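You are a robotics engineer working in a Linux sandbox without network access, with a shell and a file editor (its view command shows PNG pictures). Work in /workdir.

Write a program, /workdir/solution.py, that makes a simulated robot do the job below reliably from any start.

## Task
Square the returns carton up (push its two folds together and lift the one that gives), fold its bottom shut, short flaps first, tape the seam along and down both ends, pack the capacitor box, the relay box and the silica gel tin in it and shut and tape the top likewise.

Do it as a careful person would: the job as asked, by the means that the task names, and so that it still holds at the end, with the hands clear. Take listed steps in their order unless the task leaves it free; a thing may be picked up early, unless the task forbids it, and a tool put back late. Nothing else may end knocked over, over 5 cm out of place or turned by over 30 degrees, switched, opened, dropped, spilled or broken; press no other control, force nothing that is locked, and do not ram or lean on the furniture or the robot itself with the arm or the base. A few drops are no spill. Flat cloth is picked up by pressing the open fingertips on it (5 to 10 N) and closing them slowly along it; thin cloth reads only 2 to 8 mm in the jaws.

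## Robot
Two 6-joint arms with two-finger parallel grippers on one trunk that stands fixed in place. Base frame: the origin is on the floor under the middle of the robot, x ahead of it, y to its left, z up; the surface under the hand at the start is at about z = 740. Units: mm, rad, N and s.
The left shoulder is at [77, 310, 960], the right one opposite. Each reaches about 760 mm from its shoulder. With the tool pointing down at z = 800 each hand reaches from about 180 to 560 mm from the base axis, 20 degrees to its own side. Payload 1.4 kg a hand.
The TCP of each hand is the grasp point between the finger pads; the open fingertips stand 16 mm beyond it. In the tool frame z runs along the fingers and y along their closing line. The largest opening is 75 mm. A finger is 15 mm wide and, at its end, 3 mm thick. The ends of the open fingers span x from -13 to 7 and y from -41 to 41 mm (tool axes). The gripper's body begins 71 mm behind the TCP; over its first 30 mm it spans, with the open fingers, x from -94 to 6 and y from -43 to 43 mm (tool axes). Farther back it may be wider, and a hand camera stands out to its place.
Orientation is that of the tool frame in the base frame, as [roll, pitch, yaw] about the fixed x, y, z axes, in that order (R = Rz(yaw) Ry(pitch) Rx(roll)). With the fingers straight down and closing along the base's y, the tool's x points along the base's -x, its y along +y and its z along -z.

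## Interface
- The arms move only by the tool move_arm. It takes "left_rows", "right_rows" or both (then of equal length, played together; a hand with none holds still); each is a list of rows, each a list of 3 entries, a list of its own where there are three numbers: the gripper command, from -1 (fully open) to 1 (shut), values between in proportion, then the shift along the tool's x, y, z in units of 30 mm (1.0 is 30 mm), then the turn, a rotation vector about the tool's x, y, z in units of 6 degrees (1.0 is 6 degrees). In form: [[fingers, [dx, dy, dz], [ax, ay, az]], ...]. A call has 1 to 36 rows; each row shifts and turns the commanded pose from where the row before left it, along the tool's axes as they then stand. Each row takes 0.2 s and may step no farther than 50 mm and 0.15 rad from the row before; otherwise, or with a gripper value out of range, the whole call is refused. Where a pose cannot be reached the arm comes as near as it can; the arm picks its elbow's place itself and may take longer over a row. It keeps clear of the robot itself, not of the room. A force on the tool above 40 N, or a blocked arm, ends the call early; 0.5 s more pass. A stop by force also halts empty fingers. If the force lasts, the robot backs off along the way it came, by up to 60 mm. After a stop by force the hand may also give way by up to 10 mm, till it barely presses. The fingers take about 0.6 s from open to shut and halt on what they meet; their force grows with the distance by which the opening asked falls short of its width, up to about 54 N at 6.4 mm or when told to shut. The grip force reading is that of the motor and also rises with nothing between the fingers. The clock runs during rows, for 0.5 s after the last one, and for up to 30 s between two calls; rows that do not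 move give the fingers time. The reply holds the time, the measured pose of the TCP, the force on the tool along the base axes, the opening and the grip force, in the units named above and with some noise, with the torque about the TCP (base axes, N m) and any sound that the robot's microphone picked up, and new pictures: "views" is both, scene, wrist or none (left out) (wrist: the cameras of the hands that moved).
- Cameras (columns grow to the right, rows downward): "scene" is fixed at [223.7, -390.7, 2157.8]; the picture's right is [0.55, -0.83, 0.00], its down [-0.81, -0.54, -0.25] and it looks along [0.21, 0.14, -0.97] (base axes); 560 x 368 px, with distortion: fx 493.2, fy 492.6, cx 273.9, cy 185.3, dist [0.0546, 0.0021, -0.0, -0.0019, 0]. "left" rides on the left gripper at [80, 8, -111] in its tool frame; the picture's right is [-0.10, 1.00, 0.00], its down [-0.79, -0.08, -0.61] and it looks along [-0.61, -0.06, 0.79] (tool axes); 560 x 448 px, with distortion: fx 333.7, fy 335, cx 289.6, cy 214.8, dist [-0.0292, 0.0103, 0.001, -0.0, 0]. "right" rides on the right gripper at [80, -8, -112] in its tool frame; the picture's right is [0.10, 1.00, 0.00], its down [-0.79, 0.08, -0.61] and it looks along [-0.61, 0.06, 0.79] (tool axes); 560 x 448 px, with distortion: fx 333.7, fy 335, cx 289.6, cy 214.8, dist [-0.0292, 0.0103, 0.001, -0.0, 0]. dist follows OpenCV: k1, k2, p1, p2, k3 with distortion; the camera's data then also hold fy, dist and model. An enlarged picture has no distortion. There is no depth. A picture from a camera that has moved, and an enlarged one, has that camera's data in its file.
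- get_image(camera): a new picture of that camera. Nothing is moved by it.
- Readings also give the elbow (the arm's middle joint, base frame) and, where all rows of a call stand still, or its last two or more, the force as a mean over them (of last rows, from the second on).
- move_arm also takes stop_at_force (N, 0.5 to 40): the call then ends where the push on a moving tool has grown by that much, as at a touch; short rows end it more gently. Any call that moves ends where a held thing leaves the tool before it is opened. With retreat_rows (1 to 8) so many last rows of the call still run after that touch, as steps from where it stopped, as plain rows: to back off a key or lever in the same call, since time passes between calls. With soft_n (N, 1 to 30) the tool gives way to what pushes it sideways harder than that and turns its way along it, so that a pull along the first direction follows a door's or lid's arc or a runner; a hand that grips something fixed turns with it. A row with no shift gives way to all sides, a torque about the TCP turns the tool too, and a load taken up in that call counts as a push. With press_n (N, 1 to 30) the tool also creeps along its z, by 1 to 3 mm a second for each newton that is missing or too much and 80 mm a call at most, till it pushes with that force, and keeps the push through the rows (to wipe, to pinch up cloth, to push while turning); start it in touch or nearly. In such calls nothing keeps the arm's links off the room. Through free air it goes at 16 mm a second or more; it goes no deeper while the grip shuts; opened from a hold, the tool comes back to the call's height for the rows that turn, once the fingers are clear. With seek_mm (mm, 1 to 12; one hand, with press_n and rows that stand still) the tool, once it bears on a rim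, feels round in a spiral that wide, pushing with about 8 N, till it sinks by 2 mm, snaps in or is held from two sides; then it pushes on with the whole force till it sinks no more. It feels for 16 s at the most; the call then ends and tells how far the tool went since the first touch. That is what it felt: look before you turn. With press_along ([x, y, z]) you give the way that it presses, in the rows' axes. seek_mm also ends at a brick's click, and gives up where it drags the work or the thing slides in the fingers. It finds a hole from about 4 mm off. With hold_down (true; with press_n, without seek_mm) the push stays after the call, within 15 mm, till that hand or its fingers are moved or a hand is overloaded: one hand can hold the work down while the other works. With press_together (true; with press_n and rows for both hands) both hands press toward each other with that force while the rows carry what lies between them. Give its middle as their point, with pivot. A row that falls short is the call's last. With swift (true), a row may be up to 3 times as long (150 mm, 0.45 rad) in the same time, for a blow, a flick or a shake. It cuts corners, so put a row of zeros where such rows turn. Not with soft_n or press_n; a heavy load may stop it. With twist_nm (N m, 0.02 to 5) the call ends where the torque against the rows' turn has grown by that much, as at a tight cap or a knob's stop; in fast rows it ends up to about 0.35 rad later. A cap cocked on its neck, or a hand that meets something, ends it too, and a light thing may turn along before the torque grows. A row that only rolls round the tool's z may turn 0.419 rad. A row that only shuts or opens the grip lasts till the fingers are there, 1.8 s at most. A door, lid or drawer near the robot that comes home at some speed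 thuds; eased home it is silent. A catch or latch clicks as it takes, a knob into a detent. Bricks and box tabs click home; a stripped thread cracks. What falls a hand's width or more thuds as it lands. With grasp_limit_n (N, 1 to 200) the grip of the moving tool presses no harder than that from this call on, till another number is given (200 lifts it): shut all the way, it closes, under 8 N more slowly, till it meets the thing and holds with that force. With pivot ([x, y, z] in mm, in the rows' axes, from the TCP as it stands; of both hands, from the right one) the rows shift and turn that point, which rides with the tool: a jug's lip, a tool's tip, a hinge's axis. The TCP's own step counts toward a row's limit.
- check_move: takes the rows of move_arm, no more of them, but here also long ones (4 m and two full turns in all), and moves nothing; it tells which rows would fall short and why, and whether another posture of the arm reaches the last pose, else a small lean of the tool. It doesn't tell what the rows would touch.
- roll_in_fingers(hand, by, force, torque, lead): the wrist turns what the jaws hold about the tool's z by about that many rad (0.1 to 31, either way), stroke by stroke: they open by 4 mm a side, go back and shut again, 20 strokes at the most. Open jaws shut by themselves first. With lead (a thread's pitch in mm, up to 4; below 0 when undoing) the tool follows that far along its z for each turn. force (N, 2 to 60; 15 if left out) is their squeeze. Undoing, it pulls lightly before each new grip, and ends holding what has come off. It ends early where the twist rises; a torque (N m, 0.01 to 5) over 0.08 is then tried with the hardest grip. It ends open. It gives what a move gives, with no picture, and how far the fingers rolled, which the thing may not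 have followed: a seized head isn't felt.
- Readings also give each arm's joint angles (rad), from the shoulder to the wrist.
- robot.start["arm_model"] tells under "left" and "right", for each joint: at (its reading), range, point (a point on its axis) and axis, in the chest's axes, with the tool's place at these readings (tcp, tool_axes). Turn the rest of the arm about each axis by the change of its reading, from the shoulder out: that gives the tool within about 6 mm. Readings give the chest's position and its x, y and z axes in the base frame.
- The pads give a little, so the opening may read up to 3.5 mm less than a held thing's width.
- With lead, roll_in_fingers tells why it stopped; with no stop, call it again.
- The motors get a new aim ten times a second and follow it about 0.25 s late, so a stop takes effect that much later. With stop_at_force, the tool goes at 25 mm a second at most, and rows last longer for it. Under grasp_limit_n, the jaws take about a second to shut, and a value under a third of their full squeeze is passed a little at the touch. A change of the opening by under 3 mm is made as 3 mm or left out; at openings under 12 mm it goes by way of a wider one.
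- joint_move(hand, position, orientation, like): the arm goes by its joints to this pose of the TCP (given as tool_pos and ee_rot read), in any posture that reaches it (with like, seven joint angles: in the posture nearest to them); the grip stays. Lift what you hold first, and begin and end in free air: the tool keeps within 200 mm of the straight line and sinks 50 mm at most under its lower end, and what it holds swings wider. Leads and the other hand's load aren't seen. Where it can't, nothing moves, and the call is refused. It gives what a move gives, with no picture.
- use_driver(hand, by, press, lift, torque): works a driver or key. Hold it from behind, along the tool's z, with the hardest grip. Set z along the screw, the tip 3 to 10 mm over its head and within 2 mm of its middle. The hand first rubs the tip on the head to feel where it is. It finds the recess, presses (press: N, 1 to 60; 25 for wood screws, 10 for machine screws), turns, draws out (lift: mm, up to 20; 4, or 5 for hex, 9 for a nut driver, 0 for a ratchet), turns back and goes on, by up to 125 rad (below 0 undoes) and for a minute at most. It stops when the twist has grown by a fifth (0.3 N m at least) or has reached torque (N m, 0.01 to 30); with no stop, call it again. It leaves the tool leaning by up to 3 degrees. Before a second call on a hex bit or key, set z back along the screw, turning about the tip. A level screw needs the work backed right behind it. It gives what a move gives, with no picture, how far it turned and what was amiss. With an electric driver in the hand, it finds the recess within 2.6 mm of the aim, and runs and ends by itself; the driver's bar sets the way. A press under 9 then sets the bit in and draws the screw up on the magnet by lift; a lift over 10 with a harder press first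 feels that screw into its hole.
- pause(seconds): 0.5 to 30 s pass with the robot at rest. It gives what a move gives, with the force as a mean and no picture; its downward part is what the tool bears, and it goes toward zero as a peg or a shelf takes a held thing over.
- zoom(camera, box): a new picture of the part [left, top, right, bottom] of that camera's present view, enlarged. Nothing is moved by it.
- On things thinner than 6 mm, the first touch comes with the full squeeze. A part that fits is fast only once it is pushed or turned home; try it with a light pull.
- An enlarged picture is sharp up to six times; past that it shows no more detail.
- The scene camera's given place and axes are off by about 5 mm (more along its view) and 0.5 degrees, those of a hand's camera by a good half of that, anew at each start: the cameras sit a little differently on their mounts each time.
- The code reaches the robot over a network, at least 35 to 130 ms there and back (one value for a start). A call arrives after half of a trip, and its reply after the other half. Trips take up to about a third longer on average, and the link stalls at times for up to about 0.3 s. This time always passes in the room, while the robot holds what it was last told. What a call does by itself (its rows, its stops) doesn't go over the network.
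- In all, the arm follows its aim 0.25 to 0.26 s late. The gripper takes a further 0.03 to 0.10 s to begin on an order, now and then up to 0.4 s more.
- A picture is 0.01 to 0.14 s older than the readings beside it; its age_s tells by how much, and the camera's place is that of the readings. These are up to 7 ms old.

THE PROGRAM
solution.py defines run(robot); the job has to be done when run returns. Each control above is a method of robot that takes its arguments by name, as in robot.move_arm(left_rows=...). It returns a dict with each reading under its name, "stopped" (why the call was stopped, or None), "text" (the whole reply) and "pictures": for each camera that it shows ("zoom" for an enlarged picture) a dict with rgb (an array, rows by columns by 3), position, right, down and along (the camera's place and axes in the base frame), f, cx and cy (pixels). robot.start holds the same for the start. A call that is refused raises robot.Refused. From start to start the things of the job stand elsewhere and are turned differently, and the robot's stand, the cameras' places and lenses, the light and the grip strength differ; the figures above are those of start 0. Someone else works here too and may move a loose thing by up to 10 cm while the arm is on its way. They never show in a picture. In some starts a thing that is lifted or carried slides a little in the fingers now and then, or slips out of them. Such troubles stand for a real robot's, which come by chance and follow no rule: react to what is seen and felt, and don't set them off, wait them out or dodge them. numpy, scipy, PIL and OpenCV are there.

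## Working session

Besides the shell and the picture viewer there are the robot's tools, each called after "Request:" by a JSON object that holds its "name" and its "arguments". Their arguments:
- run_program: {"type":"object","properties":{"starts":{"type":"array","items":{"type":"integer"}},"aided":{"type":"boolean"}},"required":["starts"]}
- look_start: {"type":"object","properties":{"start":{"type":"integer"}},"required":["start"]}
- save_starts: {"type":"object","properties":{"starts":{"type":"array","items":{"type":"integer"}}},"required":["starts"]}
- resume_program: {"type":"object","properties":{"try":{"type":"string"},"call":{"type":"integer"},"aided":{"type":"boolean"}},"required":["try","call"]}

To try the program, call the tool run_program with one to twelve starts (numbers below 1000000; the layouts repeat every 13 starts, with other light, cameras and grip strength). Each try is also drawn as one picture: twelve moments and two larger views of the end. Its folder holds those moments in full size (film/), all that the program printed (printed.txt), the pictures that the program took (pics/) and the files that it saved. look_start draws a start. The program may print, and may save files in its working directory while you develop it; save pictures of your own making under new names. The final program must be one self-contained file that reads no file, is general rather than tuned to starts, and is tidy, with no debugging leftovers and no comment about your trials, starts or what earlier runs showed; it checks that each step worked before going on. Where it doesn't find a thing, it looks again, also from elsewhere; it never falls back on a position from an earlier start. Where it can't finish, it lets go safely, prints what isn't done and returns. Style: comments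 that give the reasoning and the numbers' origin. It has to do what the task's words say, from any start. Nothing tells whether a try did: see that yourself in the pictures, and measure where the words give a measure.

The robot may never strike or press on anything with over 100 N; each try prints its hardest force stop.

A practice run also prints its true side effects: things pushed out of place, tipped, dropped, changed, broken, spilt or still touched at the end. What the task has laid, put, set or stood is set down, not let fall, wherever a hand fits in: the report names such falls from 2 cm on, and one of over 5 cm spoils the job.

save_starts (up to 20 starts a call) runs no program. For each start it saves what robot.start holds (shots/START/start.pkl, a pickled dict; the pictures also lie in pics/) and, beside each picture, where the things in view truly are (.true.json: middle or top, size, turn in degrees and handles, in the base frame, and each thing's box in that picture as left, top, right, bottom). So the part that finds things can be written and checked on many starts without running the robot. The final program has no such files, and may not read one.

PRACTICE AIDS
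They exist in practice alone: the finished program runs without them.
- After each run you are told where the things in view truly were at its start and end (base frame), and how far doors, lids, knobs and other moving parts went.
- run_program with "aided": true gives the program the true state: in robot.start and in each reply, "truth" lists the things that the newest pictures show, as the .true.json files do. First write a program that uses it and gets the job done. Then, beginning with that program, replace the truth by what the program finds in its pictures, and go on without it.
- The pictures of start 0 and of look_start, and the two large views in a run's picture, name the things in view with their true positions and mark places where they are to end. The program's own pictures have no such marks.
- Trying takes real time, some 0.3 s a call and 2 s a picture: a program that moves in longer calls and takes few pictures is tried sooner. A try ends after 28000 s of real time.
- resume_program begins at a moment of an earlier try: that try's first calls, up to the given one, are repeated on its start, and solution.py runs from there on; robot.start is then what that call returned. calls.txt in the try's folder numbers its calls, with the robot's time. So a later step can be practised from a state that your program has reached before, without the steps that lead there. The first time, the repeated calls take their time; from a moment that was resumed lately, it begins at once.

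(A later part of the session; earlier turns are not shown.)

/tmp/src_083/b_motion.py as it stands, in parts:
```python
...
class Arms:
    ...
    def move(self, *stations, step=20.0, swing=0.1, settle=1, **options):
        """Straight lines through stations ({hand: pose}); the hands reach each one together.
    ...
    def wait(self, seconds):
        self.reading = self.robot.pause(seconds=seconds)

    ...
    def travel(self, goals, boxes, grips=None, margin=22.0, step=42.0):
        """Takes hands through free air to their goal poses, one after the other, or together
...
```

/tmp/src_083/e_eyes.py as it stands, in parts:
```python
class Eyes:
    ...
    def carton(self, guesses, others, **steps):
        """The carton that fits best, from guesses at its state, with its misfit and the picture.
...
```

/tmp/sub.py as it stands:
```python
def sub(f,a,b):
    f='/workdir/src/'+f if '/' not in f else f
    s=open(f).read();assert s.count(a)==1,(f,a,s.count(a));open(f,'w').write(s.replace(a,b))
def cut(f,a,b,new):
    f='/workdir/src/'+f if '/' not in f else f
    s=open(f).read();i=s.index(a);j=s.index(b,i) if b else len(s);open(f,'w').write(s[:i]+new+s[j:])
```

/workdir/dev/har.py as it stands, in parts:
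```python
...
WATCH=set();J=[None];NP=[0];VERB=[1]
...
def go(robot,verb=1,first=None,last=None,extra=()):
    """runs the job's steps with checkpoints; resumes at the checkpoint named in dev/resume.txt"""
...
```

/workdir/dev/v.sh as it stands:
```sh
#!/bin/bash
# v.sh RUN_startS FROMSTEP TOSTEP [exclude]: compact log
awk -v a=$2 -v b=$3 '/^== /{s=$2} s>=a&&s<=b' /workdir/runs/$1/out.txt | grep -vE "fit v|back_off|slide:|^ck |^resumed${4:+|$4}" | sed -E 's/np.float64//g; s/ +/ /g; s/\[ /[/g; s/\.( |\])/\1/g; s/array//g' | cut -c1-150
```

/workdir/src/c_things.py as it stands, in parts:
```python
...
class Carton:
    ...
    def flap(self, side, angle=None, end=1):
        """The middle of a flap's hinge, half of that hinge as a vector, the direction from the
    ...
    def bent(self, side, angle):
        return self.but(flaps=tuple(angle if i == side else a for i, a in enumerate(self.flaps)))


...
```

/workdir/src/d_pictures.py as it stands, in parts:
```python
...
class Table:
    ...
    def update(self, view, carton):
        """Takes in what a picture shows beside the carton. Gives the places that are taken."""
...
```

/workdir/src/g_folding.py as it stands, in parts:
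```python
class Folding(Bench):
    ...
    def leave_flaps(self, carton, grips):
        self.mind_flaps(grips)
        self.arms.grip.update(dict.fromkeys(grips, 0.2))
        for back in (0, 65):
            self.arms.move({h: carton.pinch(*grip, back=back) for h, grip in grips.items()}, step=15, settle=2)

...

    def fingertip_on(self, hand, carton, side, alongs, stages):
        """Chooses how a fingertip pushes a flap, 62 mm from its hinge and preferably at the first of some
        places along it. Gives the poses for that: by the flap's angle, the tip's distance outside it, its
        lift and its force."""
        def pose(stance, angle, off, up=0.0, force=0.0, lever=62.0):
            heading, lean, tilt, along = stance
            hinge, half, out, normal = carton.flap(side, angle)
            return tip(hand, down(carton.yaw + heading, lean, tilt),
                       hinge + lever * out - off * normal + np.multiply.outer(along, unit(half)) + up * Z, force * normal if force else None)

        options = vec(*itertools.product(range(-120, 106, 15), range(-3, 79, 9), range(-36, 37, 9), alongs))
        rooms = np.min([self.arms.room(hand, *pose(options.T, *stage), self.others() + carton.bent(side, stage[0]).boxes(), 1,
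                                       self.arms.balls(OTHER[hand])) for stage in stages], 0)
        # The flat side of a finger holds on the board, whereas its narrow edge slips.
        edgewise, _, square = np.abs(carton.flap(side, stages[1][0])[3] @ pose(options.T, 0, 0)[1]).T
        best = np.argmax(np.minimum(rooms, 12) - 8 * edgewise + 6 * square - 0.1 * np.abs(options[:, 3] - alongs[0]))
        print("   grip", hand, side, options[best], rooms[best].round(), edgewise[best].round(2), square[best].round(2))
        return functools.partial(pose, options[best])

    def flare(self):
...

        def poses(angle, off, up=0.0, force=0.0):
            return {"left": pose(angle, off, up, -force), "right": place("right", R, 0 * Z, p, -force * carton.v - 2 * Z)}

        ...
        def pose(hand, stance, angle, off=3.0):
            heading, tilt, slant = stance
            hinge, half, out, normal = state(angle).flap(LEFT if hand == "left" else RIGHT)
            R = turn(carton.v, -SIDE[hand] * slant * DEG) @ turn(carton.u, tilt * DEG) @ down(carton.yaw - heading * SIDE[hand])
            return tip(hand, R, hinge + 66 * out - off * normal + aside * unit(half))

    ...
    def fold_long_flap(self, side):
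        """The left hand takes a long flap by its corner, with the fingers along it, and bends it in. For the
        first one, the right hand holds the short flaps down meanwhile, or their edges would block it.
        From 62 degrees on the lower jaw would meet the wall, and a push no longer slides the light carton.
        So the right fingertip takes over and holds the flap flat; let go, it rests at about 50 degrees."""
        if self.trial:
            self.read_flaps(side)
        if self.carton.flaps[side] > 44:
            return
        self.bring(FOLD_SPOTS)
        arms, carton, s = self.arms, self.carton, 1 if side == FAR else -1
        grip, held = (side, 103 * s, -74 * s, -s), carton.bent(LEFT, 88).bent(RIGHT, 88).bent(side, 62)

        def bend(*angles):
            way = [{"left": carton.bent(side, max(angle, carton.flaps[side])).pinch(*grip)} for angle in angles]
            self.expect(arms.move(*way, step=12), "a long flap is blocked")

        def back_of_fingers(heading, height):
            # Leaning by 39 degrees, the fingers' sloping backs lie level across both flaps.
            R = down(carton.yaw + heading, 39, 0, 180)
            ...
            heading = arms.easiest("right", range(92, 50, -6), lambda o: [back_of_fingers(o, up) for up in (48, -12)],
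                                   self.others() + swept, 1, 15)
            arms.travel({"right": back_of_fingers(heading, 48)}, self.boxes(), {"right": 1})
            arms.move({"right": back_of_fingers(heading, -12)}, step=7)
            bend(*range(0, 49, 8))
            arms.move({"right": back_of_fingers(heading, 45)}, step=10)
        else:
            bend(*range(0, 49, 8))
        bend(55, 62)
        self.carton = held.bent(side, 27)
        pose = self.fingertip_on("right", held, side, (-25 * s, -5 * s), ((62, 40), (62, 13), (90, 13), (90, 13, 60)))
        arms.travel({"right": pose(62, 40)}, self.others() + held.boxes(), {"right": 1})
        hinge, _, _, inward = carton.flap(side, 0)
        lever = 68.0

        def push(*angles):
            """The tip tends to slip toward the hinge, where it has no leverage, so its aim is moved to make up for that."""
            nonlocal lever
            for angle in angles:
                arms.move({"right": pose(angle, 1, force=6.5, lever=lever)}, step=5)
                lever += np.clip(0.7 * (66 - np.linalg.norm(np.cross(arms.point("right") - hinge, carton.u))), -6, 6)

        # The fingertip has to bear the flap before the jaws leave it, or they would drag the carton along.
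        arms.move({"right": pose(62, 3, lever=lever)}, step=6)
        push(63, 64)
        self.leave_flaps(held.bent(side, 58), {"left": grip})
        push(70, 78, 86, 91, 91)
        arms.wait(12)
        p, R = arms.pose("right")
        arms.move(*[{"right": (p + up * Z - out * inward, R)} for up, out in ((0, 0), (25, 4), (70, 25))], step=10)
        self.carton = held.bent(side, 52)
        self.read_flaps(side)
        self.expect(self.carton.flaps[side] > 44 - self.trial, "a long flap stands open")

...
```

```bash
cd /workdir; dev/v.sh 088_start88 0 6 'take_fl|bend:'
```

```text
== 5 fold the bottom's far flap call=121 t=316 real=0 cpu=0
 fold_long_flap:350 t=339 | r [431 -140 914] e=[3 0 4] F=[1 0 4]
 T [364 -206 876] y5 t90 mid=[451 -201] LBF=98 LW=88 RBF=100
 T KBF=48 [362 -206 877] y5 t89 mid=[449 -202] LBF=98 LW=88 RBF=101
 fold_long_flap:352 t=345 | r [428 -139 967] e=[0 1 0] F=[0 0 -1]
 T KBF=48 [362 -207 876] y5 t89 mid=[449 -203] LBF=85 LW=88 RBF=89
 T KBF=62 [361 -208 876] y5 t88 mid=[448 -204] LBF=87 LW=88 RBF=89
 grip right 2 [-90 -3 18 -25] 30.0 0.04 0.69
 fold_long_flap:370 t=353 | r [486 -226 960] e=[1 1 -2] F=[2 0 0]
 T KBF=62 [362 -208 876] y5 t88 mid=[449 -204] LBF=87 LW=88 RBF=89
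 push:366 t=355 | r [483 -227 954] e=[9 4 5] F=[0 1 3]
 T KBF=63 [360 -208 876] y5 t88 mid=[447 -204] LBF=87 LW=88 RBF=89
 push:366 t=356 | r [483 -227 954] e=[10 4 6] F=[0 1 2]
 T KBF=63 [360 -208 877] y5 t89 mid=[447 -204] LBF=87 LW=88 RBF=89
 leave_flaps:140 t=358 | l [478 -115 958] e=[-1 0 -2] F=[0 1 0] w=29.6
 leave_flaps:140 t=360 | l [456 -55 967] e=[-2 -1 -3] F=[2 0 -1] w=29.6
 push:366 t=361 | r [488 -228 949] e=[15 4 7] F=[2 0 4]
 T KBF=54 [346 -207 876] y4 t90 mid=[433 -204] LBF=86 LW=88 RBF=89
 push:366 t=362 | r [488 -229 944] e=[19 4 10] F=[3 1 6]
 T KBF=58 [346 -207 876] y4 t90 mid=[433 -204] LBF=86 LW=88 RBF=89
 push:366 t=364 | r [484 -228 938] e=[20 5 12] F=[3 0 9]
 T KBF=67 [346 -207 876] y4 t90 mid=[433 -204] LBF=88 LW=88 RBF=89
 push:366 t=365 | r [482 -228 931] e=[20 6 12] F=[3 0 8]
 T KBF=77 [346 -207 876] y4 t90 mid=[433 -204] LBF=88 LW=88 RBF=89
 push:366 t=366 | r [480 -229 931] e=[20 5 11] F=[1 0 5]
 T KBF=78 [345 -207 876] y4 t90 mid=[432 -204] LBF=89 LW=88 RBF=90
 fold_long_flap:376 t=382 | r [506 -225 1000] e=[1 1 -1] F=[-2 0 -1]
 T KBF=45 [340 -206 876] y3 t90 mid=[427 -205] LBF=85 LW=88 RBF=89
 look t=388 C(432,-205,y4,p90,s87)
 T KBF=45 [340 -206 876] y3 t90 mid=[427 -205] LBF=85 LW=88
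 folded 2 1.9 44
== 6 fold the bottom's near flap call=159 t=388 real=152 cpu=7
 T KBF=40 [350 -211 880] y3 t90 mid=[437 -207] FBF=41 LBF=86 LW=90 RBF=86
 T KBF=40 [349 -211 881] y3 t90 mid=[436 -207] FBF=55 LBF=88 LW=90 RBF=88
 grip right 0 [-30 24 18 25] 38.0 0.0 1.0
 fold_long_flap:370 t=412 | r [408 -228 962] e=[2 0 1] F=[-1 -1 4]
 T KBF=40 [352 -211 880] y4 t90 mid=[439 -206] FBF=56 LBF=88 LW=89 RBF=87
 push:366 t=413 | r [412 -229 960] e=[4 2 4] F=[-2 -1 6]
 T KBF=40 [355 -212 878] y6 t90 mid=[442 -204] FBF=57 LBF=88 LW=89 RBF=87
 push:366 t=415 | r [413 -229 958] e=[9 2 6] F=[0 0 7]
 T KBF=40 [356 -212 878] y6 t90 mid=[443 -204] FBF=58 LBF=88 LW=89 RBF=87
 leave_flaps:140 t=416 | l [394 -116 958] e=[1 0 -2] F=[4 -2 -2] w=29.6
 leave_flaps:140 t=418 | l [404 -53 967] e=[1 0 -3] F=[1 0 -1] w=29.6
 push:366 t=419 | r [416 -228 952] e=[15 3 8] F=[-2 0 5]
 T KBF=40 [357 -211 876] y6 t90 mid=[444 -203] FBF=62 LBF=88 LW=89 RBF=88
 push:366 t=421 | r [416 -229 946] e=[20 3 12] F=[2 0 7]
 T KBF=40 [355 -211 876] y6 t90 mid=[442 -203] FBF=69 LBF=89 LW=89 RBF=88
 push:366 t=422 | r [413 -228 938] e=[21 3 11] F=[1 -1 6]
 T KBF=40 [350 -211 876] y6 t90 mid=[437 -203] FBF=78 FTF=6 LBF=89 LW=89 RBF=89
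 push:366 t=424 | r [412 -229 933] e=[23 3 11] F=[1 -1 6]
 T KBF=40 [348 -212 876] y6 t90 mid=[435 -204] FBF=83 FTF=7 LBF=89 LW=89 RBF=89
 push:366 t=425 | r [412 -229 933] e=[22 3 11] F=[0 0 6]
 T KBF=40 [348 -212 876] y6 t90 mid=[435 -204] FBF=83 FTF=7 LBF=89 LW=89 RBF=89
 fold_long_flap:376 t=440 | r [387 -230 998] e=[2 0 -3] F=[0 0 -2]
 T KBF=40 [354 -211 876] y6 t90 mid=[441 -203] FBF=50 LBF=88 LW=89 RBF=88
 look t=445 C(447,-204,y6,p90,s87)
 T KBF=40 [354 -211 876] y6 t90 mid=[441 -203] FBF=50 LBF=88 LW=89 RBF=88
 folded 0 2.9 56
END t=445
 T end KBF=40 cap[579 131 769]y138t7 [354 -211 876] y6 t90 mid=[441 -203] FBF=50 LBF=88 LW=89 rel[448 200 766]y-92t0 RBF=88 sil[369 128 771]y-112t0
```

```bash
cd /workdir; python3 - <<'E'
import sys; sys.path.insert(0,'dev')
from sub import *
f='g_folding.py'
sub(f,"np.minimum(rooms, 12) - 8 * edgewise + 6 * square","np.minimum(rooms, 12) - 8 * edgewise + 50 * np.minimum(square, 0.85) * (stages[0][0] > 45) + 6 * square")
sub(f,"bend(55, 62)","bend(55, 62, 69)")
sub(f,".bent(RIGHT, 88).bent(side, 62)",".bent(RIGHT, 88).bent(side, 69)")
sub(f,"((62, 40), (62, 13), (90, 13), (90, 13, 60))","((69, 40), (69, 13), (90, 13), (90, 13, 60))")
sub(f,'arms.travel({"right": pose(62, 40)}','arms.travel({"right": pose(69, 40)}')
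sub(f,'pose(62, 3, lever=lever)','pose(69, 3, lever=lever)')
sub(f,'push(63, 64)','push(71, 74)')
sub(f,'held.bent(side, 58), {"left"','held.bent(side, 62), {"left"')
sub(f,'push(70, 78, 86, 91, 91)','push(80, 87, 91, 91)')
E
sed -i "s/'push',/'push','leave_flaps',/" solution.py
```

```text
(no output)
```

Request:
{"name": "resume_program", "arguments": {"try": "085_start88", "call": 121, "aided": true}}

```text
start 88: the program ran to its end; ended at 443 s after 72 calls; force stops 0; side effects: none; picture: runs/089_start88/film.png
truly, at the start (base frame, mm): returns carton middle [425.0, -95.0, 742.0], turned -68.0 degrees; capacitor box middle [579.0, 131.0, 769.0], turned 138.0 degrees; returns carton inside top [383.0, -112.0, 828.0], turned -68.0 degrees; relay box middle [448.0, 200.0, 766.0], turned -92.0 degrees; silica gel tin middle [369.0, 128.0, 771.0], turned -112.0 degrees; returns carton left bottom flap middle [328.0, -96.0, 749.0], turned to 0.0 degrees (shut 90.0, open 0.0); returns carton front bottom flap middle [337.0, -130.0, 742.0], turned to 0.0 degrees (shut 90.0, open 0.0); returns carton left wall middle [412.0, -63.0, 749.0], turned to 2.0 degrees (shut 90.0, open 0.0); returns carton back bottom flap middle [400.0, -288.0, 752.0], turned to 0.0 degrees (shut 90.0, open 0.0); returns carton back wall middle [487.0, -253.0, 752.0], turned to 178.0 degrees (shut 90.0, open 0.0); returns carton left top flap middle [495.0, -30.0, 749.0], turned to 0.0 degrees (shut 90.0, open 0.0); returns carton front top flap middle [512.0, -61.0, 742.0], turned to 0.0 degrees (shut 90.0, open 0.0); returns carton back top flap middle [574.0, -219.0, 752.0], turned to 0.0 degrees (shut 90.0, open 0.0); returns board middle [446.0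, 200.0, 744.0], turned -92.0 degrees
truly, at the end (base frame, mm): returns carton middle [372.0, -213.0, 876.0], turned -82.0 degrees; capacitor box middle [579.0, 131.0, 769.0], turned 138.0 degrees; returns carton inside top [458.0, -200.0, 921.0], turned -82.0 degrees; relay box middle [448.0, 200.0, 766.0], turned -92.0 degrees; silica gel tin middle [369.0, 128.0, 771.0], turned -112.0 degrees; returns carton right bottom flap middle [470.0, -279.0, 925.0], turned to 88.2 degrees (shut 90.0, open 0.0); returns carton right wall middle [476.0, -322.0, 876.0], turned to 88.9 degrees (shut 90.0, open 0.0); returns carton front bottom flap middle [405.0, -208.0, 955.0], turned to 50.6 degrees (shut 90.0, open 0.0); returns carton back bottom flap middle [511.0, -195.0, 954.0], turned to 50.7 degrees (shut 90.0, open 0.0); returns carton right top flap middle [476.0, -322.0, 787.0], turned to -0.0 degrees (shut 90.0, open 0.0); returns board middle [446.0, 200.0, 744.0], turned -92.0 degrees; returns carton left bottom flap middle [446.0, -124.0, 925.0], turned to 88.2 degrees (shut 90.0, open 0.0); returns carton back wall middle [544.0, -191.0, 876.0], turned to 91.1 degrees (shut 90.0, open 0.0); returns carton front top flap middle [374.0, -212.0, 783.0], turned to 2.2 degrees (shut 90.0, open 0.0); red tape gun middle [499.0, -525.0, 769.0], turned -14.0 degrees; returns carton left wall middle [441.0, -81.0, 876.0], turned to 88.9 degrees (shut 90.0, open 0.0)
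truly, parts that move: returns carton left bottom flap turns from 90 (shut) to 0 (open) degrees: 0 at the start, 0 to 97.9 on the way, 88.2 at the end; returns carton front bottom flap turns from 90 (shut) to 0 (open) degrees: 0 at the start, -3.6 to 86.3 on the way, 50.6 at the end; returns carton left wall turns from 90 (shut) to 0 (open) degrees: 2 at the start, 2 to 89.6 on the way, 88.9 at the end; returns carton back bottom flap turns from 90 (shut) to 0 (open) degrees: 0 at the start, -1.5 to 89.9 on the way, 50.7 at the end; returns carton back wall turns from 90 (shut) to 0 (open) degrees: 178 at the start, 90.4 to 178 on the way, 91.1 at the end; returns carton left top flap turns from 90 (shut) to 0 (open) degrees: 0 at the start, 0 to 0.7 on the way, 0.7 at the end; returns carton front top flap turns from 90 (shut) to 0 (open) degrees: 0 at the start, -0.4 to 6.3 on the way, 2.2 at the end; returns carton back top flap turns from 90 (shut) to 0 (open) degrees: 0 at the start, 0 to 2.6 on the way, 0.9 at the end
```

```bash
cd /workdir; dev/v.sh 089_start88 0 6 'take_fl|:35[0-3]'
```

```text
== 5 fold the bottom's far flap call=121 t=316 real=0 cpu=0
 T [364 -206 876] y5 t90 mid=[451 -201] LBF=97 LW=88 RBF=100
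 bend:337 t=343 | l [483 -114 967] e=[-3 1 -2] F=[2 1 0] w=2.7
 T KBF=48 [362 -207 876] y6 t89 mid=[449 -201] LBF=98 LW=88 RBF=100
 T KBF=48 [362 -207 876] y5 t89 mid=[449 -203] LBF=85 LW=88 RBF=89
 bend:337 t=347 | l [472 -117 950] e=[-2 -1 1] F=[1 0 2] w=2.7
 T KBF=69 [362 -208 877] y5 t87 mid=[449 -204] LBF=88 LW=88 RBF=89
 grip right 2 [-90 -3 9 -25] 13.0 0.05 0.86
 fold_long_flap:370 t=354 | r [482 -226 953] e=[1 1 -1] F=[3 0 1]
 T KBF=69 [362 -208 876] y5 t87 mid=[449 -204] LBF=88 LW=88 RBF=89
 push:366 t=355 | r [480 -229 947] e=[8 3 4] F=[0 0 2]
 T KBF=70 [361 -208 877] y6 t89 mid=[448 -202] LBF=88 LW=88 RBF=89
 push:366 t=357 | r [482 -228 945] e=[9 4 5] F=[2 1 6]
 T KBF=71 [361 -208 877] y6 t90 mid=[448 -202] LBF=88 LW=88 RBF=89
 leave_flaps:140 t=358 | l [477 -115 955] e=[0 0 -1] F=[-1 1 -1] w=29.6
 T KBF=70 [361 -208 876] y6 t90 mid=[448 -202] LBF=88 LW=88 RBF=89
 leave_flaps:140 t=360 | l [453 -56 961] e=[-2 -1 -3] F=[1 -1 0] w=29.6
 T KBF=70 [361 -208 876] y6 t90 mid=[448 -202] LBF=88 LW=88 RBF=89
 push:366 t=362 | r [479 -229 937] e=[7 4 4] F=[0 1 4]
 T KBF=78 [361 -208 876] y6 t90 mid=[448 -202] LBF=88 LW=88 RBF=90
 push:366 t=363 | r [478 -229 930] e=[5 4 5] F=[1 0 5]
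 T KBF=85 [361 -208 876] y6 t90 mid=[448 -202] LBF=89 LW=88 RBF=90
 push:366 t=364 | r [478 -229 925] e=[4 3 5] F=[0 0 4]
 T KBF=89 [361 -208 876] y6 t90 mid=[448 -202] LBF=90 LW=88 RBF=90
 push:366 t=365 | r [478 -229 925] e=[4 3 4] F=[0 1 5]
 T KBF=89 [361 -208 876] y6 t90 mid=[448 -202] LBF=90 LW=88 RBF=90
 fold_long_flap:376 t=381 | r [504 -225 995] e=[1 1 0] F=[-5 -1 -2]
 T KBF=52 [360 -208 876] y6 t90 mid=[447 -202] LBF=86 LW=88 RBF=89
 look t=387 C(452,-204,y6,p90,s87)
 T KBF=52 [360 -208 876] y6 t90 mid=[447 -202] LBF=86 LW=88
 folded 2 2.0 54
== 6 fold the bottom's near flap call=159 t=387 real=134 cpu=7
 bend:337 t=400 | l [405 -119 975] e=[3 -1 6] F=[-1 1 2] w=2.7
 T KBF=51 [369 -212 880] y5 t90 mid=[456 -205] FBF=42 LBF=87 LW=90 RBF=88
 bend:337 t=403 | l [417 -118 958] e=[2 -1 8] F=[-1 0 5] w=2.7
 T KBF=51 [367 -212 881] y6 t90 mid=[454 -203] FBF=63 LBF=88 LW=90 RBF=88
 grip right 0 [-45 15 18 25] 36.0 0.01 1.0
 fold_long_flap:370 t=410 | r [431 -226 957] e=[1 1 3] F=[0 -1 4]
 T KBF=51 [370 -212 880] y6 t90 mid=[457 -204] FBF=64 LBF=89 LW=89 RBF=88
 push:366 t=412 | r [437 -227 951] e=[5 4 5] F=[1 0 7]
 T KBF=51 [374 -213 877] y8 t90 mid=[460 -202] FBF=66 LBF=89 LW=89 RBF=88
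 push:366 t=413 | r [437 -228 949] e=[10 3 8] F=[0 -1 9]
 T KBF=51 [375 -212 876] y8 t90 mid=[461 -201] FBF=66 LBF=89 LW=89 RBF=88
 leave_flaps:140 t=415 | l [412 -117 954] e=[1 0 -2] F=[0 0 -1] w=29.6
 T KBF=51 [375 -212 876] y8 t90 mid=[461 -201] FBF=68 LBF=89 LW=89 RBF=88
 leave_flaps:140 t=417 | l [421 -54 962] e=[1 -1 -2] F=[2 -1 0] w=29.6
 T KBF=51 [375 -212 876] y8 t90 mid=[461 -201] FBF=68 LBF=89 LW=89 RBF=88
 push:366 t=418 | r [438 -228 941] e=[16 3 7] F=[1 0 6]
 T KBF=51 [373 -213 876] y8 t90 mid=[459 -202] FBF=75 LBF=89 LW=89 RBF=89
 push:366 t=420 | r [435 -228 934] e=[18 4 8] F=[3 -1 6]
 T KBF=51 [368 -213 876] y8 t90 mid=[454 -202] FBF=82 FTF=5 LBF=89 LW=89 RBF=89
 push:366 t=421 | r [433 -228 929] e=[18 4 8] F=[3 0 5]
 T KBF=51 [366 -214 876] y8 t90 mid=[452 -203] FBF=86 FTF=6 LBF=90 LW=89 RBF=89
 push:366 t=422 | r [433 -228 929] e=[17 4 8] F=[1 0 4]
 T KBF=51 [366 -214 876] y8 t90 mid=[452 -203] FBF=86 FTF=6 LBF=90 LW=89 RBF=89
 fold_long_flap:376 t=438 | r [408 -230 997] e=[0 0 -2] F=[-1 0 -1]
 T KBF=51 [372 -213 876] y8 t90 mid=[458 -203] FBF=51 LBF=88 LW=89 RBF=88
 look t=442 C(464,-202,y9,p90,s87)
 T KBF=51 [372 -213 876] y8 t90 mid=[458 -203] FBF=51 LBF=88 LW=89 RBF=88
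 folded 0 2.7 56
END t=442
 T end KBF=51 cap[579 131 769]y138t7 [372 -213 876] y8 t90 mid=[458 -203] FBF=51 LBF=88 LW=89 rel[448 200 766]y-92t0 RBF=88 sil[369 128 771]y-112t0
```

```bash
cd /workdir; python3 - <<'E'
import sys; sys.path.insert(0,'dev')
from sub import *
f='g_folding.py'
sub(f,"np.minimum(rooms, 12) - 8 * edgewise + 50 * np.minimum(square, 0.85) * (stages[0][0] > 45) + 6 * square","np.minimum(rooms, 12) - 8 * edgewise + squarely * np.minimum(square, 0.9)")
sub(f,"def fingertip_on(self, hand, carton, side, alongs, stages):","def fingertip_on(self, hand, carton, side, alongs, stages, squarely=6):")
sub(f,"up=0.0, force=0.0, lever=62.0):","up=0.0, force=0.0):")
sub(f,"hinge + lever * out - off","hinge + 65 * out - off")
sub(f,"pushes a flap, 62 mm from its hinge","pushes a flap, 65 mm from its hinge")
sub(f,"(90, 13), (90, 13, 60)))","(90, 13), (90, 13, 60)), 40)")
cut(f,"        hinge, _, _, inward = carton.flap(side, 0)\n        lever","        self.carton = held.bent(side, 52)",'''        # The fingertip has to bear the flap before the jaws leave it, or they would drag the carton along.
        arms.move({"right": pose(69, 3)}, {"right": pose(74, 1, force=6.5)}, step=5, settle=3)
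        self.leave_flaps(held.bent(side, 62), {"left": grip})
        arms.move(*[{"right": pose(angle, 1, force=7)} for angle in (80, 86, 92)], step=4, settle=2)
        arms.wait(12)
        p, R = arms.pose("right")
        arms.move(*[{"right": (p + up * Z + s * out * carton.v, R)} for up, out in ((0, 0), (25, 4), (70, 25))], step=10)
''')
sub(f,"From 62 degrees on the lower jaw would meet the wall","From 69 degrees on the lower jaw would meet the wall")
E
cat > solution.py <<'E'
import sys; sys.path.insert(0,'/workdir/dev')
from har import *
def run(robot):
    WATCH.update(['twist','flare','fold_short_flaps','bend','fold_long_flap','tape','tip_over','put_good','take_good']);go(robot)
E
cat dev/mocks.sh; export OMP_NUM_THREADS=1; time G='Trying|FAILED|GAVE|DONE' dev/mocks.sh 083 4 96 88 2>&1 | tail
```

```text
#!/bin/bash
# mocks.sh RUN STEP starts... : dry runs from checkpoints
export OMP_NUM_THREADS=1; r=$1; k=$2; shift 2
for s in "$@"; do ( M=$s CK=/workdir/runs/${r}_start$s/ck_$k.pkl python3 /workdir/dev/mock.py ${LAST:-6} > /tmp/mock_$s.log 2>&1 ) & done; wait
for s in "$@"; do echo "--- $s"; grep -E "${G:-Trying|GAVE|FAILED|DONE}" /tmp/mock$s/out.txt | uniq | cut -c1-200 | sed 's/np.float64//g'; grep -E "${W:-reach|Error}" /tmp/mock_$s.log | head -8 | cut -c1-130; done
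--- 96
DONE
--- 88
DONE
real	1m5.637s
user	2m4.739s
sys	0m2.842s
```

Request:
{"name": "run_program", "arguments": {"starts": [104,105,106,107,108,109,110,111,112,113,114,116], "aided": true}}

```text
start 104: the program ran to its end; ended at 769 s after 339 calls; force stops 0; side effects: none; picture: runs/090_start104/film.png
truly, at the start (base frame, mm): capacitor box middle [608.0, 157.0, 769.0], turned 88.0 degrees; returns carton inside top [480.0, -129.0, 828.0], turned -115.0 degrees; relay box middle [476.0, 171.0, 766.0], turned -70.0 degrees; silica gel tin middle [333.0, 102.0, 767.0], turned -41.0 degrees; returns carton front bottom flap middle [435.0, -108.0, 742.0], turned to 0.0 degrees (shut 90.0, open 0.0); returns carton back bottom flap middle [364.0, -262.0, 752.0], turned to 0.0 degrees (shut 90.0, open 0.0); returns carton left bottom flap middle [453.0, -78.0, 749.0], turned to 0.0 degrees (shut 90.0, open 0.0); returns carton right bottom flap middle [352.0, -296.0, 745.0], turned to -0.0 degrees (shut 90.0, open 0.0); returns board middle [474.0, 170.0, 744.0], turned -70.0 degrees; returns carton back wall middle [449.0, -302.0, 752.0], turned to 178.0 degrees (shut 90.0, open 0.0); returns carton left wall middle [535.0, -116.0, 749.0], turned to 2.0 degrees (shut 90.0, open 0.0); returns carton right wall middle [434.0, -334.0, 745.0], turned to 2.0 degrees (shut 90.0, open 0.0); returns carton front top flap middle [605.0, -187.0, 742.0], turned to 0.0 degrees (shut 90.0, open 0.0); returns carton left top flap middle [617.0, -154.0, 749.0], turned to 0.0 degrees (shut 90.0, open 0.0); returns carton back top flap middle [534.0, -341.0, 752.0], turned to 0.0 degrees (shut 90.0, open 0.0); returns carton right top flap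 middle [516.0, -371.0, 745.0], turned to -0.0 degrees (shut 90.0, open 0.0)
truly, at the end (base frame, mm): returns carton middle [383.0, -224.0, 876.0], turned -48.0 degrees; capacitor box middle [608.0, 157.0, 769.0], turned 88.0 degrees; returns carton inside top [448.0, -166.0, 921.0], turned -48.0 degrees; relay box middle [476.0, 171.0, 766.0], turned -70.0 degrees; silica gel tin middle [333.0, 102.0, 767.0], turned -41.0 degrees; red tape gun middle [590.0, -538.0, 769.0], turned 99.0 degrees; returns carton left bottom flap middle [396.0, -109.0, 923.0], turned to 89.7 degrees (shut 90.0, open 0.0); returns carton front bottom flap middle [415.0, -195.0, 927.0], turned to 90.0 degrees (shut 90.0, open 0.0); returns carton back bottom flap middle [483.0, -140.0, 927.0], turned to 89.8 degrees (shut 90.0, open 0.0); returns carton left wall middle [368.0, -76.0, 876.0], turned to 88.4 degrees (shut 90.0, open 0.0); returns carton right bottom flap middle [502.0, -226.0, 923.0], turned to 89.7 degrees (shut 90.0, open 0.0); returns carton back wall middle [516.0, -112.0, 876.0], turned to 91.6 degrees (shut 90.0, open 0.0); returns carton right wall middle [530.0, -259.0, 876.0], turned to 88.4 degrees (shut 90.0, open 0.0); returns carton right top flap middle [530.0, -259.0, 787.0], turned to 0.2 degrees (shut 90.0, open 0.0); returns carton left top flap middle [368.0, -76.0, 787.0], turned to -0.0 degrees (shut 90.0, open 0.0); returns carton front top flap middle [383.0, -224.0, 783.0], turned to -0.4 degrees (shut 90.0, open 0.0)
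truly, parts that move: returns carton front bottom flap turns from 90 (shut) to 0 (open) degrees: 0 at the start, -7.8 to 90.3 on the way, 90 at the end; returns carton back bottom flap turns from 90 (shut) to 0 (open) degrees: 0 at the start, -10.5 to 90.3 on the way, 89.8 at the end; returns carton left bottom flap turns from 90 (shut) to 0 (open) degrees: 0 at the start, -21.3 to 126.5 on the way, 89.7 at the end; returns carton right bottom flap turns from 90 (shut) to 0 (open) degrees: -0 at the start, -4.5 to 126.1 on the way, 89.7 at the end; returns carton back wall turns from 90 (shut) to 0 (open) degrees: 178 at the start, 46.5 to 178 on the way, 91.6 at the end; returns carton left wall turns from 90 (shut) to 0 (open) degrees: 2 at the start, 2 to 133.5 on the way, 88.4 at the end; returns carton right wall turns from 90 (shut) to 0 (open) degrees: 2 at the start, 2 to 133.5 on the way, 88.4 at the end; returns carton front top flap turns from 90 (shut) to 0 (open) degrees: 0 at the start, -2.2 to 5.4 on the way, -0.4 at the end

start 105: the program ran to its end; ended at 323 s after 146 calls; force stops 0; side effects: none; picture: runs/090_start105/film.png
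truly, at the start (base frame, mm): returns carton middle [414.0, -127.0, 742.0], turned -115.0 degrees; capacitor box middle [470.0, 149.0, 769.0], turned 34.0 degrees; returns carton inside top [374.0, -108.0, 828.0], turned -115.0 degrees; relay box middle [350.0, 190.0, 766.0], turned -103.0 degrees; silica gel tin middle [309.0, 97.0, 768.0], turned 163.0 degrees; returns board middle [348.0, 191.0, 744.0], turned -103.0 degrees; returns carton front bottom flap middle [330.0, -87.0, 742.0], turned to 0.0 degrees (shut 90.0, open 0.0); returns carton left bottom flap middle [348.0, -57.0, 749.0], turned to 0.0 degrees (shut 90.0, open 0.0); returns carton back bottom flap middle [257.0, -240.0, 752.0], turned to 0.0 degrees (shut 90.0, open 0.0); returns carton left wall middle [429.0, -95.0, 749.0], turned to 2.0 degrees (shut 90.0, open 0.0); returns carton back wall middle [341.0, -281.0, 752.0], turned to 178.0 degrees (shut 90.0, open 0.0); returns carton front top flap middle [499.0, -168.0, 742.0], turned to 0.0 degrees (shut 90.0, open 0.0); returns carton left top flap middle [511.0, -134.0, 749.0], turned to 0.0 degrees (shut 90.0, open 0.0); returns carton back top flap middle [426.0, -321.0, 752.0], turned to 0.0 degrees (shut 90.0, open 0.0)
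truly, at the end (base frame, mm): returns carton middle [455.0, -181.0, 742.0], turned -74.0 degrees; capacitor box middle [470.0, 149.0, 769.0], turned 34.0 degrees; returns carton inside top [412.0, -194.0, 828.0], turned -74.0 degrees; relay box middle [350.0, 190.0, 766.0], turned -103.0 degrees; silica gel tin middle [309.0, 97.0, 768.0], turned 163.0 degrees; red tape gun middle [382.0, -552.0, 769.0], turned -16.0 degrees; returns carton back bottom flap middle [387.0, -285.0, 895.0], turned to 0.2 degrees (shut 90.0, open 0.0); returns board middle [348.0, 191.0, 744.0], turned -103.0 degrees; returns carton back wall middle [478.0, -260.0, 895.0], turned to 118.6 degrees (shut 90.0, open 0.0); returns carton left wall middle [433.0, -104.0, 819.0], turned to 61.4 degrees (shut 90.0, open 0.0); returns carton left top flap middle [520.0, -80.0, 819.0], turned to 1.3 degrees (shut 90.0, open 0.0); returns carton front bottom flap middle [365.0, -207.0, 742.0], turned to 0.1 degrees (shut 90.0, open 0.0); returns carton back top flap middle [568.0, -234.0, 895.0], turned to -0.2 degrees (shut 90.0, open 0.0); returns carton left bottom flap middle [347.0, -128.0, 819.0], turned to 0.3 degrees (shut 90.0, open 0.0)
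truly, parts that move: returns carton front bottom flap turns from 90 (shut) to 0 (open) degrees: 0 at the start, 0 to 0.1 on the way, 0.1 at the end; returns carton left bottom flap turns from 90 (shut) to 0 (open) degrees: 0 at the start, 0 to 0.4 on the way, 0.3 at the end; returns carton back bottom flap turns from 90 (shut) to 0 (open) degrees: 0 at the start, 0 to 0.2 on the way, 0.2 at the end; returns carton left wall turns from 90 (shut) to 0 (open) degrees: 2 at the start, 2 to 120.8 on the way, 61.4 at the end; returns carton back wall turns from 90 (shut) to 0 (open) degrees: 178 at the start, 59.2 to 178 on the way, 118.6 at the end; returns carton front top flap turns from 90 (shut) to 0 (open) degrees: 0 at the start, 0 to 0.6 on the way, 0.6 at the end; returns carton left top flap turns from 90 (shut) to 0 (open) degrees: 0 at the start, 0 to 3.9 on the way, 1.3 at the end; returns carton back top flap turns from 90 (shut) to 0 (open) degrees: 0 at the start, -0.2 to 0.5 on the way, -0.2 at the end

start 106: the program ran to its end; ended at 837 s after 389 calls; force stops 0; side effects: none; picture: runs/090_start106/film.png
truly, at the start (base frame, mm): returns carton middle [487.0, -145.0, 742.0], turned -102.0 degrees; capacitor box middle [422.0, 82.0, 767.0], turned -87.0 degrees; returns carton inside top [443.0, -137.0, 828.0], turned -102.0 degrees; relay box middle [549.0, 168.0, 766.0], turned -68.0 degrees; silica gel tin middle [411.0, 208.0, 770.0], turned -26.0 degrees; returns carton back bottom flap middle [361.0, -293.0, 752.0], turned to 0.0 degrees (shut 90.0, open 0.0); returns carton front bottom flap middle [395.0, -127.0, 742.0], turned to 0.0 degrees (shut 90.0, open 0.0); returns carton left bottom flap middle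 [406.0, -93.0, 749.0], turned to 0.0 degrees (shut 90.0, open 0.0); returns carton back wall middle [453.0, -312.0, 752.0], turned to 178.0 degrees (shut 90.0, open 0.0); returns carton left wall middle [494.0, -111.0, 749.0], turned to 2.0 degrees (shut 90.0, open 0.0); returns carton back top flap middle [545.0, -331.0, 752.0], turned to 0.0 degrees (shut 90.0, open 0.0); returns board middle [547.0, 168.0, 744.0], turned -68.0 degrees; returns carton front top flap middle [579.0, -164.0, 742.0], turned to 0.0 degrees (shut 90.0, open 0.0); returns carton left top flap middle [582.0, -129.0, 749.0], turned to 0.0 degrees (shut 90.0, open 0.0)
truly, at the end (base frame, mm): returns carton middle [418.0, -253.0, 876.0], turned -45.0 degrees; capacitor box middle [422.0, 82.0, 767.0], turned -87.0 degrees; returns carton inside top [479.0, -192.0, 921.0], turned -45.0 degrees; relay box middle [549.0, 168.0, 766.0], turned -68.0 degrees; silica gel tin middle [411.0, 208.0, 770.0], turned -26.0 degrees; returns carton left wall middle [396.0, -108.0, 876.0], turned to 88.0 degrees (shut 90.0, open 0.0); returns carton right wall middle [567.0, -281.0, 876.0], turned to 88.0 degrees (shut 90.0, open 0.0); returns carton right bottom flap middle [538.0, -249.0, 923.0], turned to 90.0 degrees (shut 90.0, open 0.0); returns carton left bottom flap middle [425.0, -139.0, 923.0], turned to 90.0 degrees (shut 90.0, open 0.0); returns carton front bottom flap middle [448.0, -223.0, 927.0], turned to 90.2 degrees (shut 90.0, open 0.0); returns carton left top flap middle [396.0, -108.0, 787.0], turned to -0.0 degrees (shut 90.0, open 0.0); red tape gun middle [437.0, -543.0, 769.0], turned 47.0 degrees; returns carton right top flap middle [567.0, -281.0, 787.0], turned to -0.0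 degrees (shut 90.0, open 0.0); returns carton back bottom flap middle [514.0, -166.0, 927.0], turned to 90.3 degrees (shut 90.0, open 0.0); returns carton front top flap middle [418.0, -253.0, 783.0], turned to 0.3 degrees (shut 90.0, open 0.0); returns carton back wall middle [545.0, -135.0, 876.0], turned to 92.0 degrees (shut 90.0, open 0.0)
truly, parts that move: returns carton back bottom flap turns from 90 (shut) to 0 (open) degrees: 0 at the start, -9.4 to 90.3 on the way, 90.3 at the end; returns carton front bottom flap turns from 90 (shut) to 0 (open) degrees: 0 at the start, -10.7 to 90.3 on the way, 90.2 at the end; returns carton left bottom flap turns from 90 (shut) to 0 (open) degrees: 0 at the start, -16.2 to 135.8 on the way, 90 at the end; returns carton back wall turns from 90 (shut) to 0 (open) degrees: 178 at the start, 49.4 to 178 on the way, 92 at the end; returns carton left wall turns from 90 (shut) to 0 (open) degrees: 2 at the start, 2 to 130.6 on the way, 88 at the end; returns carton back top flap turns from 90 (shut) to 0 (open) degrees: 0 at the start, -2.9 to 7.6 on the way, 1.2 at the end; returns carton front top flap turns from 90 (shut) to 0 (open) degrees: 0 at the start, -2.6 to 5 on the way, 0.3 at the end; returns carton left top flap turns from 90 (shut) to 0 (open) degrees: 0 at the start, 0 to 0 on the way, -0 at the end

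start 107: the program ran to its end; ended at 1710 s after 819 calls; force stops 2, the hardest at 42 N; side effects: none; picture: runs/090_start107/film.png
truly, at the start (base frame, mm): returns carton middle [476.0, -154.0, 742.0], turned -54.0 degrees; capacitor box middle [585.0, 170.0, 769.0], turned 16.0 degrees; returns carton inside top [440.0, -180.0, 828.0], turned -54.0 degrees; relay box middle [505.0, 101.0, 766.0], turned -76.0 degrees; silica gel tin middle [374.0, 95.0, 771.0], turned 38.0 degrees; returns carton left bottom flap middle [383.0, -178.0, 749.0], turned to 0.0 degrees (shut 90.0, open 0.0); returns carton front bottom flap middle [400.0, -209.0, 742.0], turned to 0.0 degrees (shut 90.0, open 0.0); returns carton left wall middle [456.0, -126.0, 749.0], turned to 2.0 degrees (shut 90.0, open 0.0); returns carton left top flap middle [529.0, -73.0, 749.0], turned to 0.0 degrees (shut 90.0, open 0.0); returns carton back bottom flap middle [500.0, -347.0, 752.0], turned to 0.0 degrees (shut 90.0, open 0.0); returns carton front top flap middle [552.0, -99.0, 742.0], turned to 0.0 degrees (shut 90.0, open 0.0); returns carton back wall middle [576.0, -292.0, 752.0], turned to 178.0 degrees (shut 90.0, open 0.0); returns board middle [503.0, 101.0, 744.0], turned -76.0 degrees
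truly, at the end (base frame, mm): returns carton middle [382.0, -530.0, 792.0], turned -85.0 degrees; capacitor box middle [258.0, -522.0, 767.0], turned 95.0 degrees; relay box middle [332.0, -511.0, 764.0], turned 95.0 degrees; silica gel tin middle [299.0, -605.0, 771.0], turned -43.0 degrees; returns carton back top flap middle [241.0, -547.0, 872.0], turned to 47.6 degrees (shut 90.0, open 0.0); returns carton right top flap middle [302.0, -618.0, 841.0], turned to 88.1 degrees (shut 90.0, open 0.0); returns carton back wall middle [209.0, -550.0, 792.0], turned to 91.2 degrees (shut 90.0, open 0.0); returns carton front top flap middle [347.0, -533.0, 869.0], turned to 52.8 degrees (shut 90.0, open 0.0); returns carton left top flap middle [289.0, -462.0, 840.0], turned to 88.3 degrees (shut 90.0, open 0.0); returns carton right wall middle [307.0, -661.0, 792.0], turned to 88.8 degrees (shut 90.0, open 0.0); returns carton back bottom flap middle [252.0, -546.0, 742.0], turned to 90.0 degrees (shut 90.0, open 0.0); returns board middle [503.0, 101.0, 744.0], turned -76.0 degrees; returns carton right bottom flap middle [302.0, -618.0, 745.0], turned to 89.7 degrees (shut 90.0, open 0.0); returns carton left wall middle [283.0, -419.0, 792.0], turned to 88.8 degrees (shut 90.0, open 0.0); returns carton left bottom flap middle [289.0, -462.0, 745.0], turned to 89.7 degrees (shut 90.0, open 0.0); returns carton front bottom flap middle [339.0, -534.0, 742.0], turned to 90.0 degrees (shut 90.0, open 0.0)
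truly, parts that move: returns carton left bottom flap turns from 90 (shut) to 0 (open) degrees: 0 at the start, -19.3 to 120.4 on the way, 89.7 at the end; returns carton front bottom flap turns from 90 (shut) to 0 (open) degrees: 0 at the start, -5.9 to 90.3 on the way, 90 at the end; returns carton left wall turns from 90 (shut) to 0 (open) degrees: 2 at the start, 2 to 128.9 on the way, 88.8 at the end; returns carton left top flap turns from 90 (shut) to 0 (open) degrees: 0 at the start, 0 to 109.8 on the way, 88.3 at the end; returns carton back bottom flap turns from 90 (shut) to 0 (open) degrees: 0 at the start, -12.4 to 90.3 on the way, 90 at the end; returns carton front top flap turns from 90 (shut) to 0 (open) degrees: 0 at the start, -18.3 to 90.3 on the way, 52.8 at the end; returns carton back wall turns from 90 (shut) to 0 (open) degrees: 178 at the start, 51.1 to 178 on the way, 91.2 at the end; returns carton back top flap turns from 90 (shut) to 0 (open) degrees: 0 at the start, -1 to 90.3 on the way, 47.6 at the end

start 108: the program ran to its end; ended at 419 s after 194 calls; force stops 0; side effects: none; picture: runs/090_start108/film.png
truly, at the start (base frame, mm): returns carton middle [429.0, -274.0, 742.0], turned -98.0 degrees; capacitor box middle [499.0, -38.0, 769.0], turned -115.0 degrees; returns carton inside top [385.0, -268.0, 828.0], turned -98.0 degrees; relay box middle [448.0, 64.0, 766.0], turned -110.0 degrees; silica gel tin middle [293.0, 137.0, 763.0], turned 147.0 degrees; returns carton left bottom flap middle [345.0, -227.0, 749.0], turned to 0.0 degrees (shut 90.0, open 0.0); returns carton front bottom flap middle [336.0, -261.0, 742.0], turned to 0.0 degrees (shut 90.0, open 0.0); returns carton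 left wall middle [434.0, -239.0, 749.0], turned to 2.0 degrees (shut 90.0, open 0.0); returns carton back bottom flap middle [312.0, -429.0, 752.0], turned to 0.0 degrees (shut 90.0, open 0.0); returns carton back wall middle [405.0, -442.0, 752.0], turned to 178.0 degrees (shut 90.0, open 0.0); returns carton left top flap middle [523.0, -252.0, 749.0], turned to 0.0 degrees (shut 90.0, open 0.0); returns carton front top flap middle [522.0, -288.0, 742.0], turned to 0.0 degrees (shut 90.0, open 0.0); returns carton back top flap middle [498.0, -456.0, 752.0], turned to 0.0 degrees (shut 90.0, open 0.0); returns board middle [446.0, 65.0, 744.0], turned -110.0 degrees
truly, at the end (base frame, mm): returns carton middle [406.0, -249.0, 742.0], turned -69.0 degrees; capacitor box middle [497.0, -35.0, 769.0], turned -118.0 degrees; returns carton inside top [365.0, -265.0, 828.0], turned -69.0 degrees; relay box middle [448.0, 64.0, 766.0], turned -110.0 degrees; silica gel tin middle [293.0, 137.0, 763.0], turned 147.0 degrees; returns board middle [446.0, 65.0, 744.0], turned -110.0 degrees; returns carton back bottom flap middle [381.0, -441.0, 751.0], turned to 0.3 degrees (shut 90.0, open 0.0); returns carton right bottom flap middle [397.0, -472.0, 745.0], turned to -0.0 degrees (shut 90.0, open 0.0); returns carton front bottom flap middle [319.0, -283.0, 742.0], turned to 0.0 degrees (shut 90.0, open 0.0); red tape gun middle [442.0, -699.0, 769.0], turned 9.0 degrees; returns carton left bottom flap middle [310.0, -249.0, 748.0], turned to 0.3 degrees (shut 90.0, open 0.0); returns carton back wall middle [468.0, -407.0, 752.0], turned to 178.0 degrees (shut 90.0, open 0.0)
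truly, parts that move: returns carton left bottom flap turns from 90 (shut) to 0 (open) degrees: 0 at the start, 0 to 0.4 on the way, 0.3 at the end; returns carton front bottom flap turns from 90 (shut) to 0 (open) degrees: 0 at the start, 0 to 0.1 on the way, 0 at the end; returns carton left wall turns from 90 (shut) to 0 (open) degrees: 2 at the start, 2 to 19 on the way, 2 at the end; returns carton back bottom flap turns from 90 (shut) to 0 (open) degrees: 0 at the start, 0 to 0.3 on the way, 0.3 at the end; returns carton back wall turns from 90 (shut) to 0 (open) degrees: 178 at the start, 161 to 178 on the way, 178 at the end; returns carton left top flap turns from 90 (shut) to 0 (open) degrees: 0 at the start, 0 to 0.7 on the way, 0.3 at the end; returns carton front top flap turns from 90 (shut) to 0 (open) degrees: 0 at the start, 0 to 0 on the way, 0 at the end; returns carton back top flap turns from 90 (shut) to 0 (open) degrees: 0 at the start, 0 to 0.5 on the way, 0.4 at the end

start 109: the program ran to its end; ended at 743 s after 340 calls; force stops 0; side effects: none; picture: runs/090_start109/film.png
truly, at the start (base frame, mm): returns carton middle [468.0, -130.0, 742.0], turned -85.0 degrees; capacitor box middle [630.0, 83.0, 769.0], turned -83.0 degrees; returns carton inside top [424.0, -133.0, 828.0], turned -85.0 degrees; relay box middle [538.0, 147.0, 766.0], turned -92.0 degrees; silica gel tin middle [425.0, 216.0, 771.0], turned 142.0 degrees; returns carton front bottom flap middle [375.0, -137.0, 742.0], turned to 0.0 degrees (shut 90.0, open 0.0); returns carton left bottom flap middle [376.0, -102.0, 749.0], turned to 0.0 degrees (shut 90.0, open 0.0); returns carton back bottom flap middle [389.0, -306.0, 752.0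], turned to 0.0 degrees (shut 90.0, open 0.0); returns carton left wall middle [466.0, -95.0, 749.0], turned to 2.0 degrees (shut 90.0, open 0.0); returns board middle [536.0, 147.0, 744.0], turned -92.0 degrees; returns carton back wall middle [482.0, -299.0, 752.0], turned to 178.0 degrees (shut 90.0, open 0.0); returns carton left top flap middle [555.0, -87.0, 749.0], turned to 0.0 degrees (shut 90.0, open 0.0); returns carton front top flap middle [562.0, -122.0, 742.0], turned to 0.0 degrees (shut 90.0, open 0.0); returns carton back top flap middle [576.0, -291.0, 752.0], turned to 0.0 degrees (shut 90.0, open 0.0)
truly, at the end (base frame, mm): returns carton middle [418.0, -171.0, 876.0], turned -82.0 degrees; capacitor box middle [630.0, 83.0, 769.0], turned -83.0 degrees; returns carton inside top [504.0, -158.0, 921.0], turned -82.0 degrees; relay box middle [538.0, 147.0, 766.0], turned -92.0 degrees; silica gel tin middle [425.0, 216.0, 771.0], turned 142.0 degrees; returns carton right bottom flap middle [516.0, -238.0, 924.0], turned to 88.3 degrees (shut 90.0, open 0.0); returns carton front bottom flap middle [437.0, -168.0, 966.0], turned to 25.6 degrees (shut 90.0, open 0.0); returns carton right wall middle [522.0, -280.0, 876.0], turned to 88.9 degrees (shut 90.0, open 0.0); returns carton left wall middle [487.0, -39.0, 876.0], turned to 88.9 degrees (shut 90.0, open 0.0); returns carton back bottom flap middle [557.0, -154.0, 953.0], turned to 52.2 degrees (shut 90.0, open 0.0); returns carton right top flap middle [522.0, -280.0, 786.0], turned to 0.1 degrees (shut 90.0, open 0.0); returns carton left bottom flap middle [492.0, -82.0, 926.0], turned to 86.7 degrees (shut 90.0, open 0.0); returns board middle [536.0, 147.0, 744.0], turned -92.0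 degrees; returns carton front top flap middle [418.0, -171.0, 783.0], turned to -0.8 degrees (shut 90.0, open 0.0); returns carton left top flap middle [487.0, -39.0, 786.0], turned to -0.1 degrees (shut 90.0, open 0.0); returns carton back wall middle [590.0, -149.0, 876.0], turned to 91.1 degrees (shut 90.0, open 0.0)
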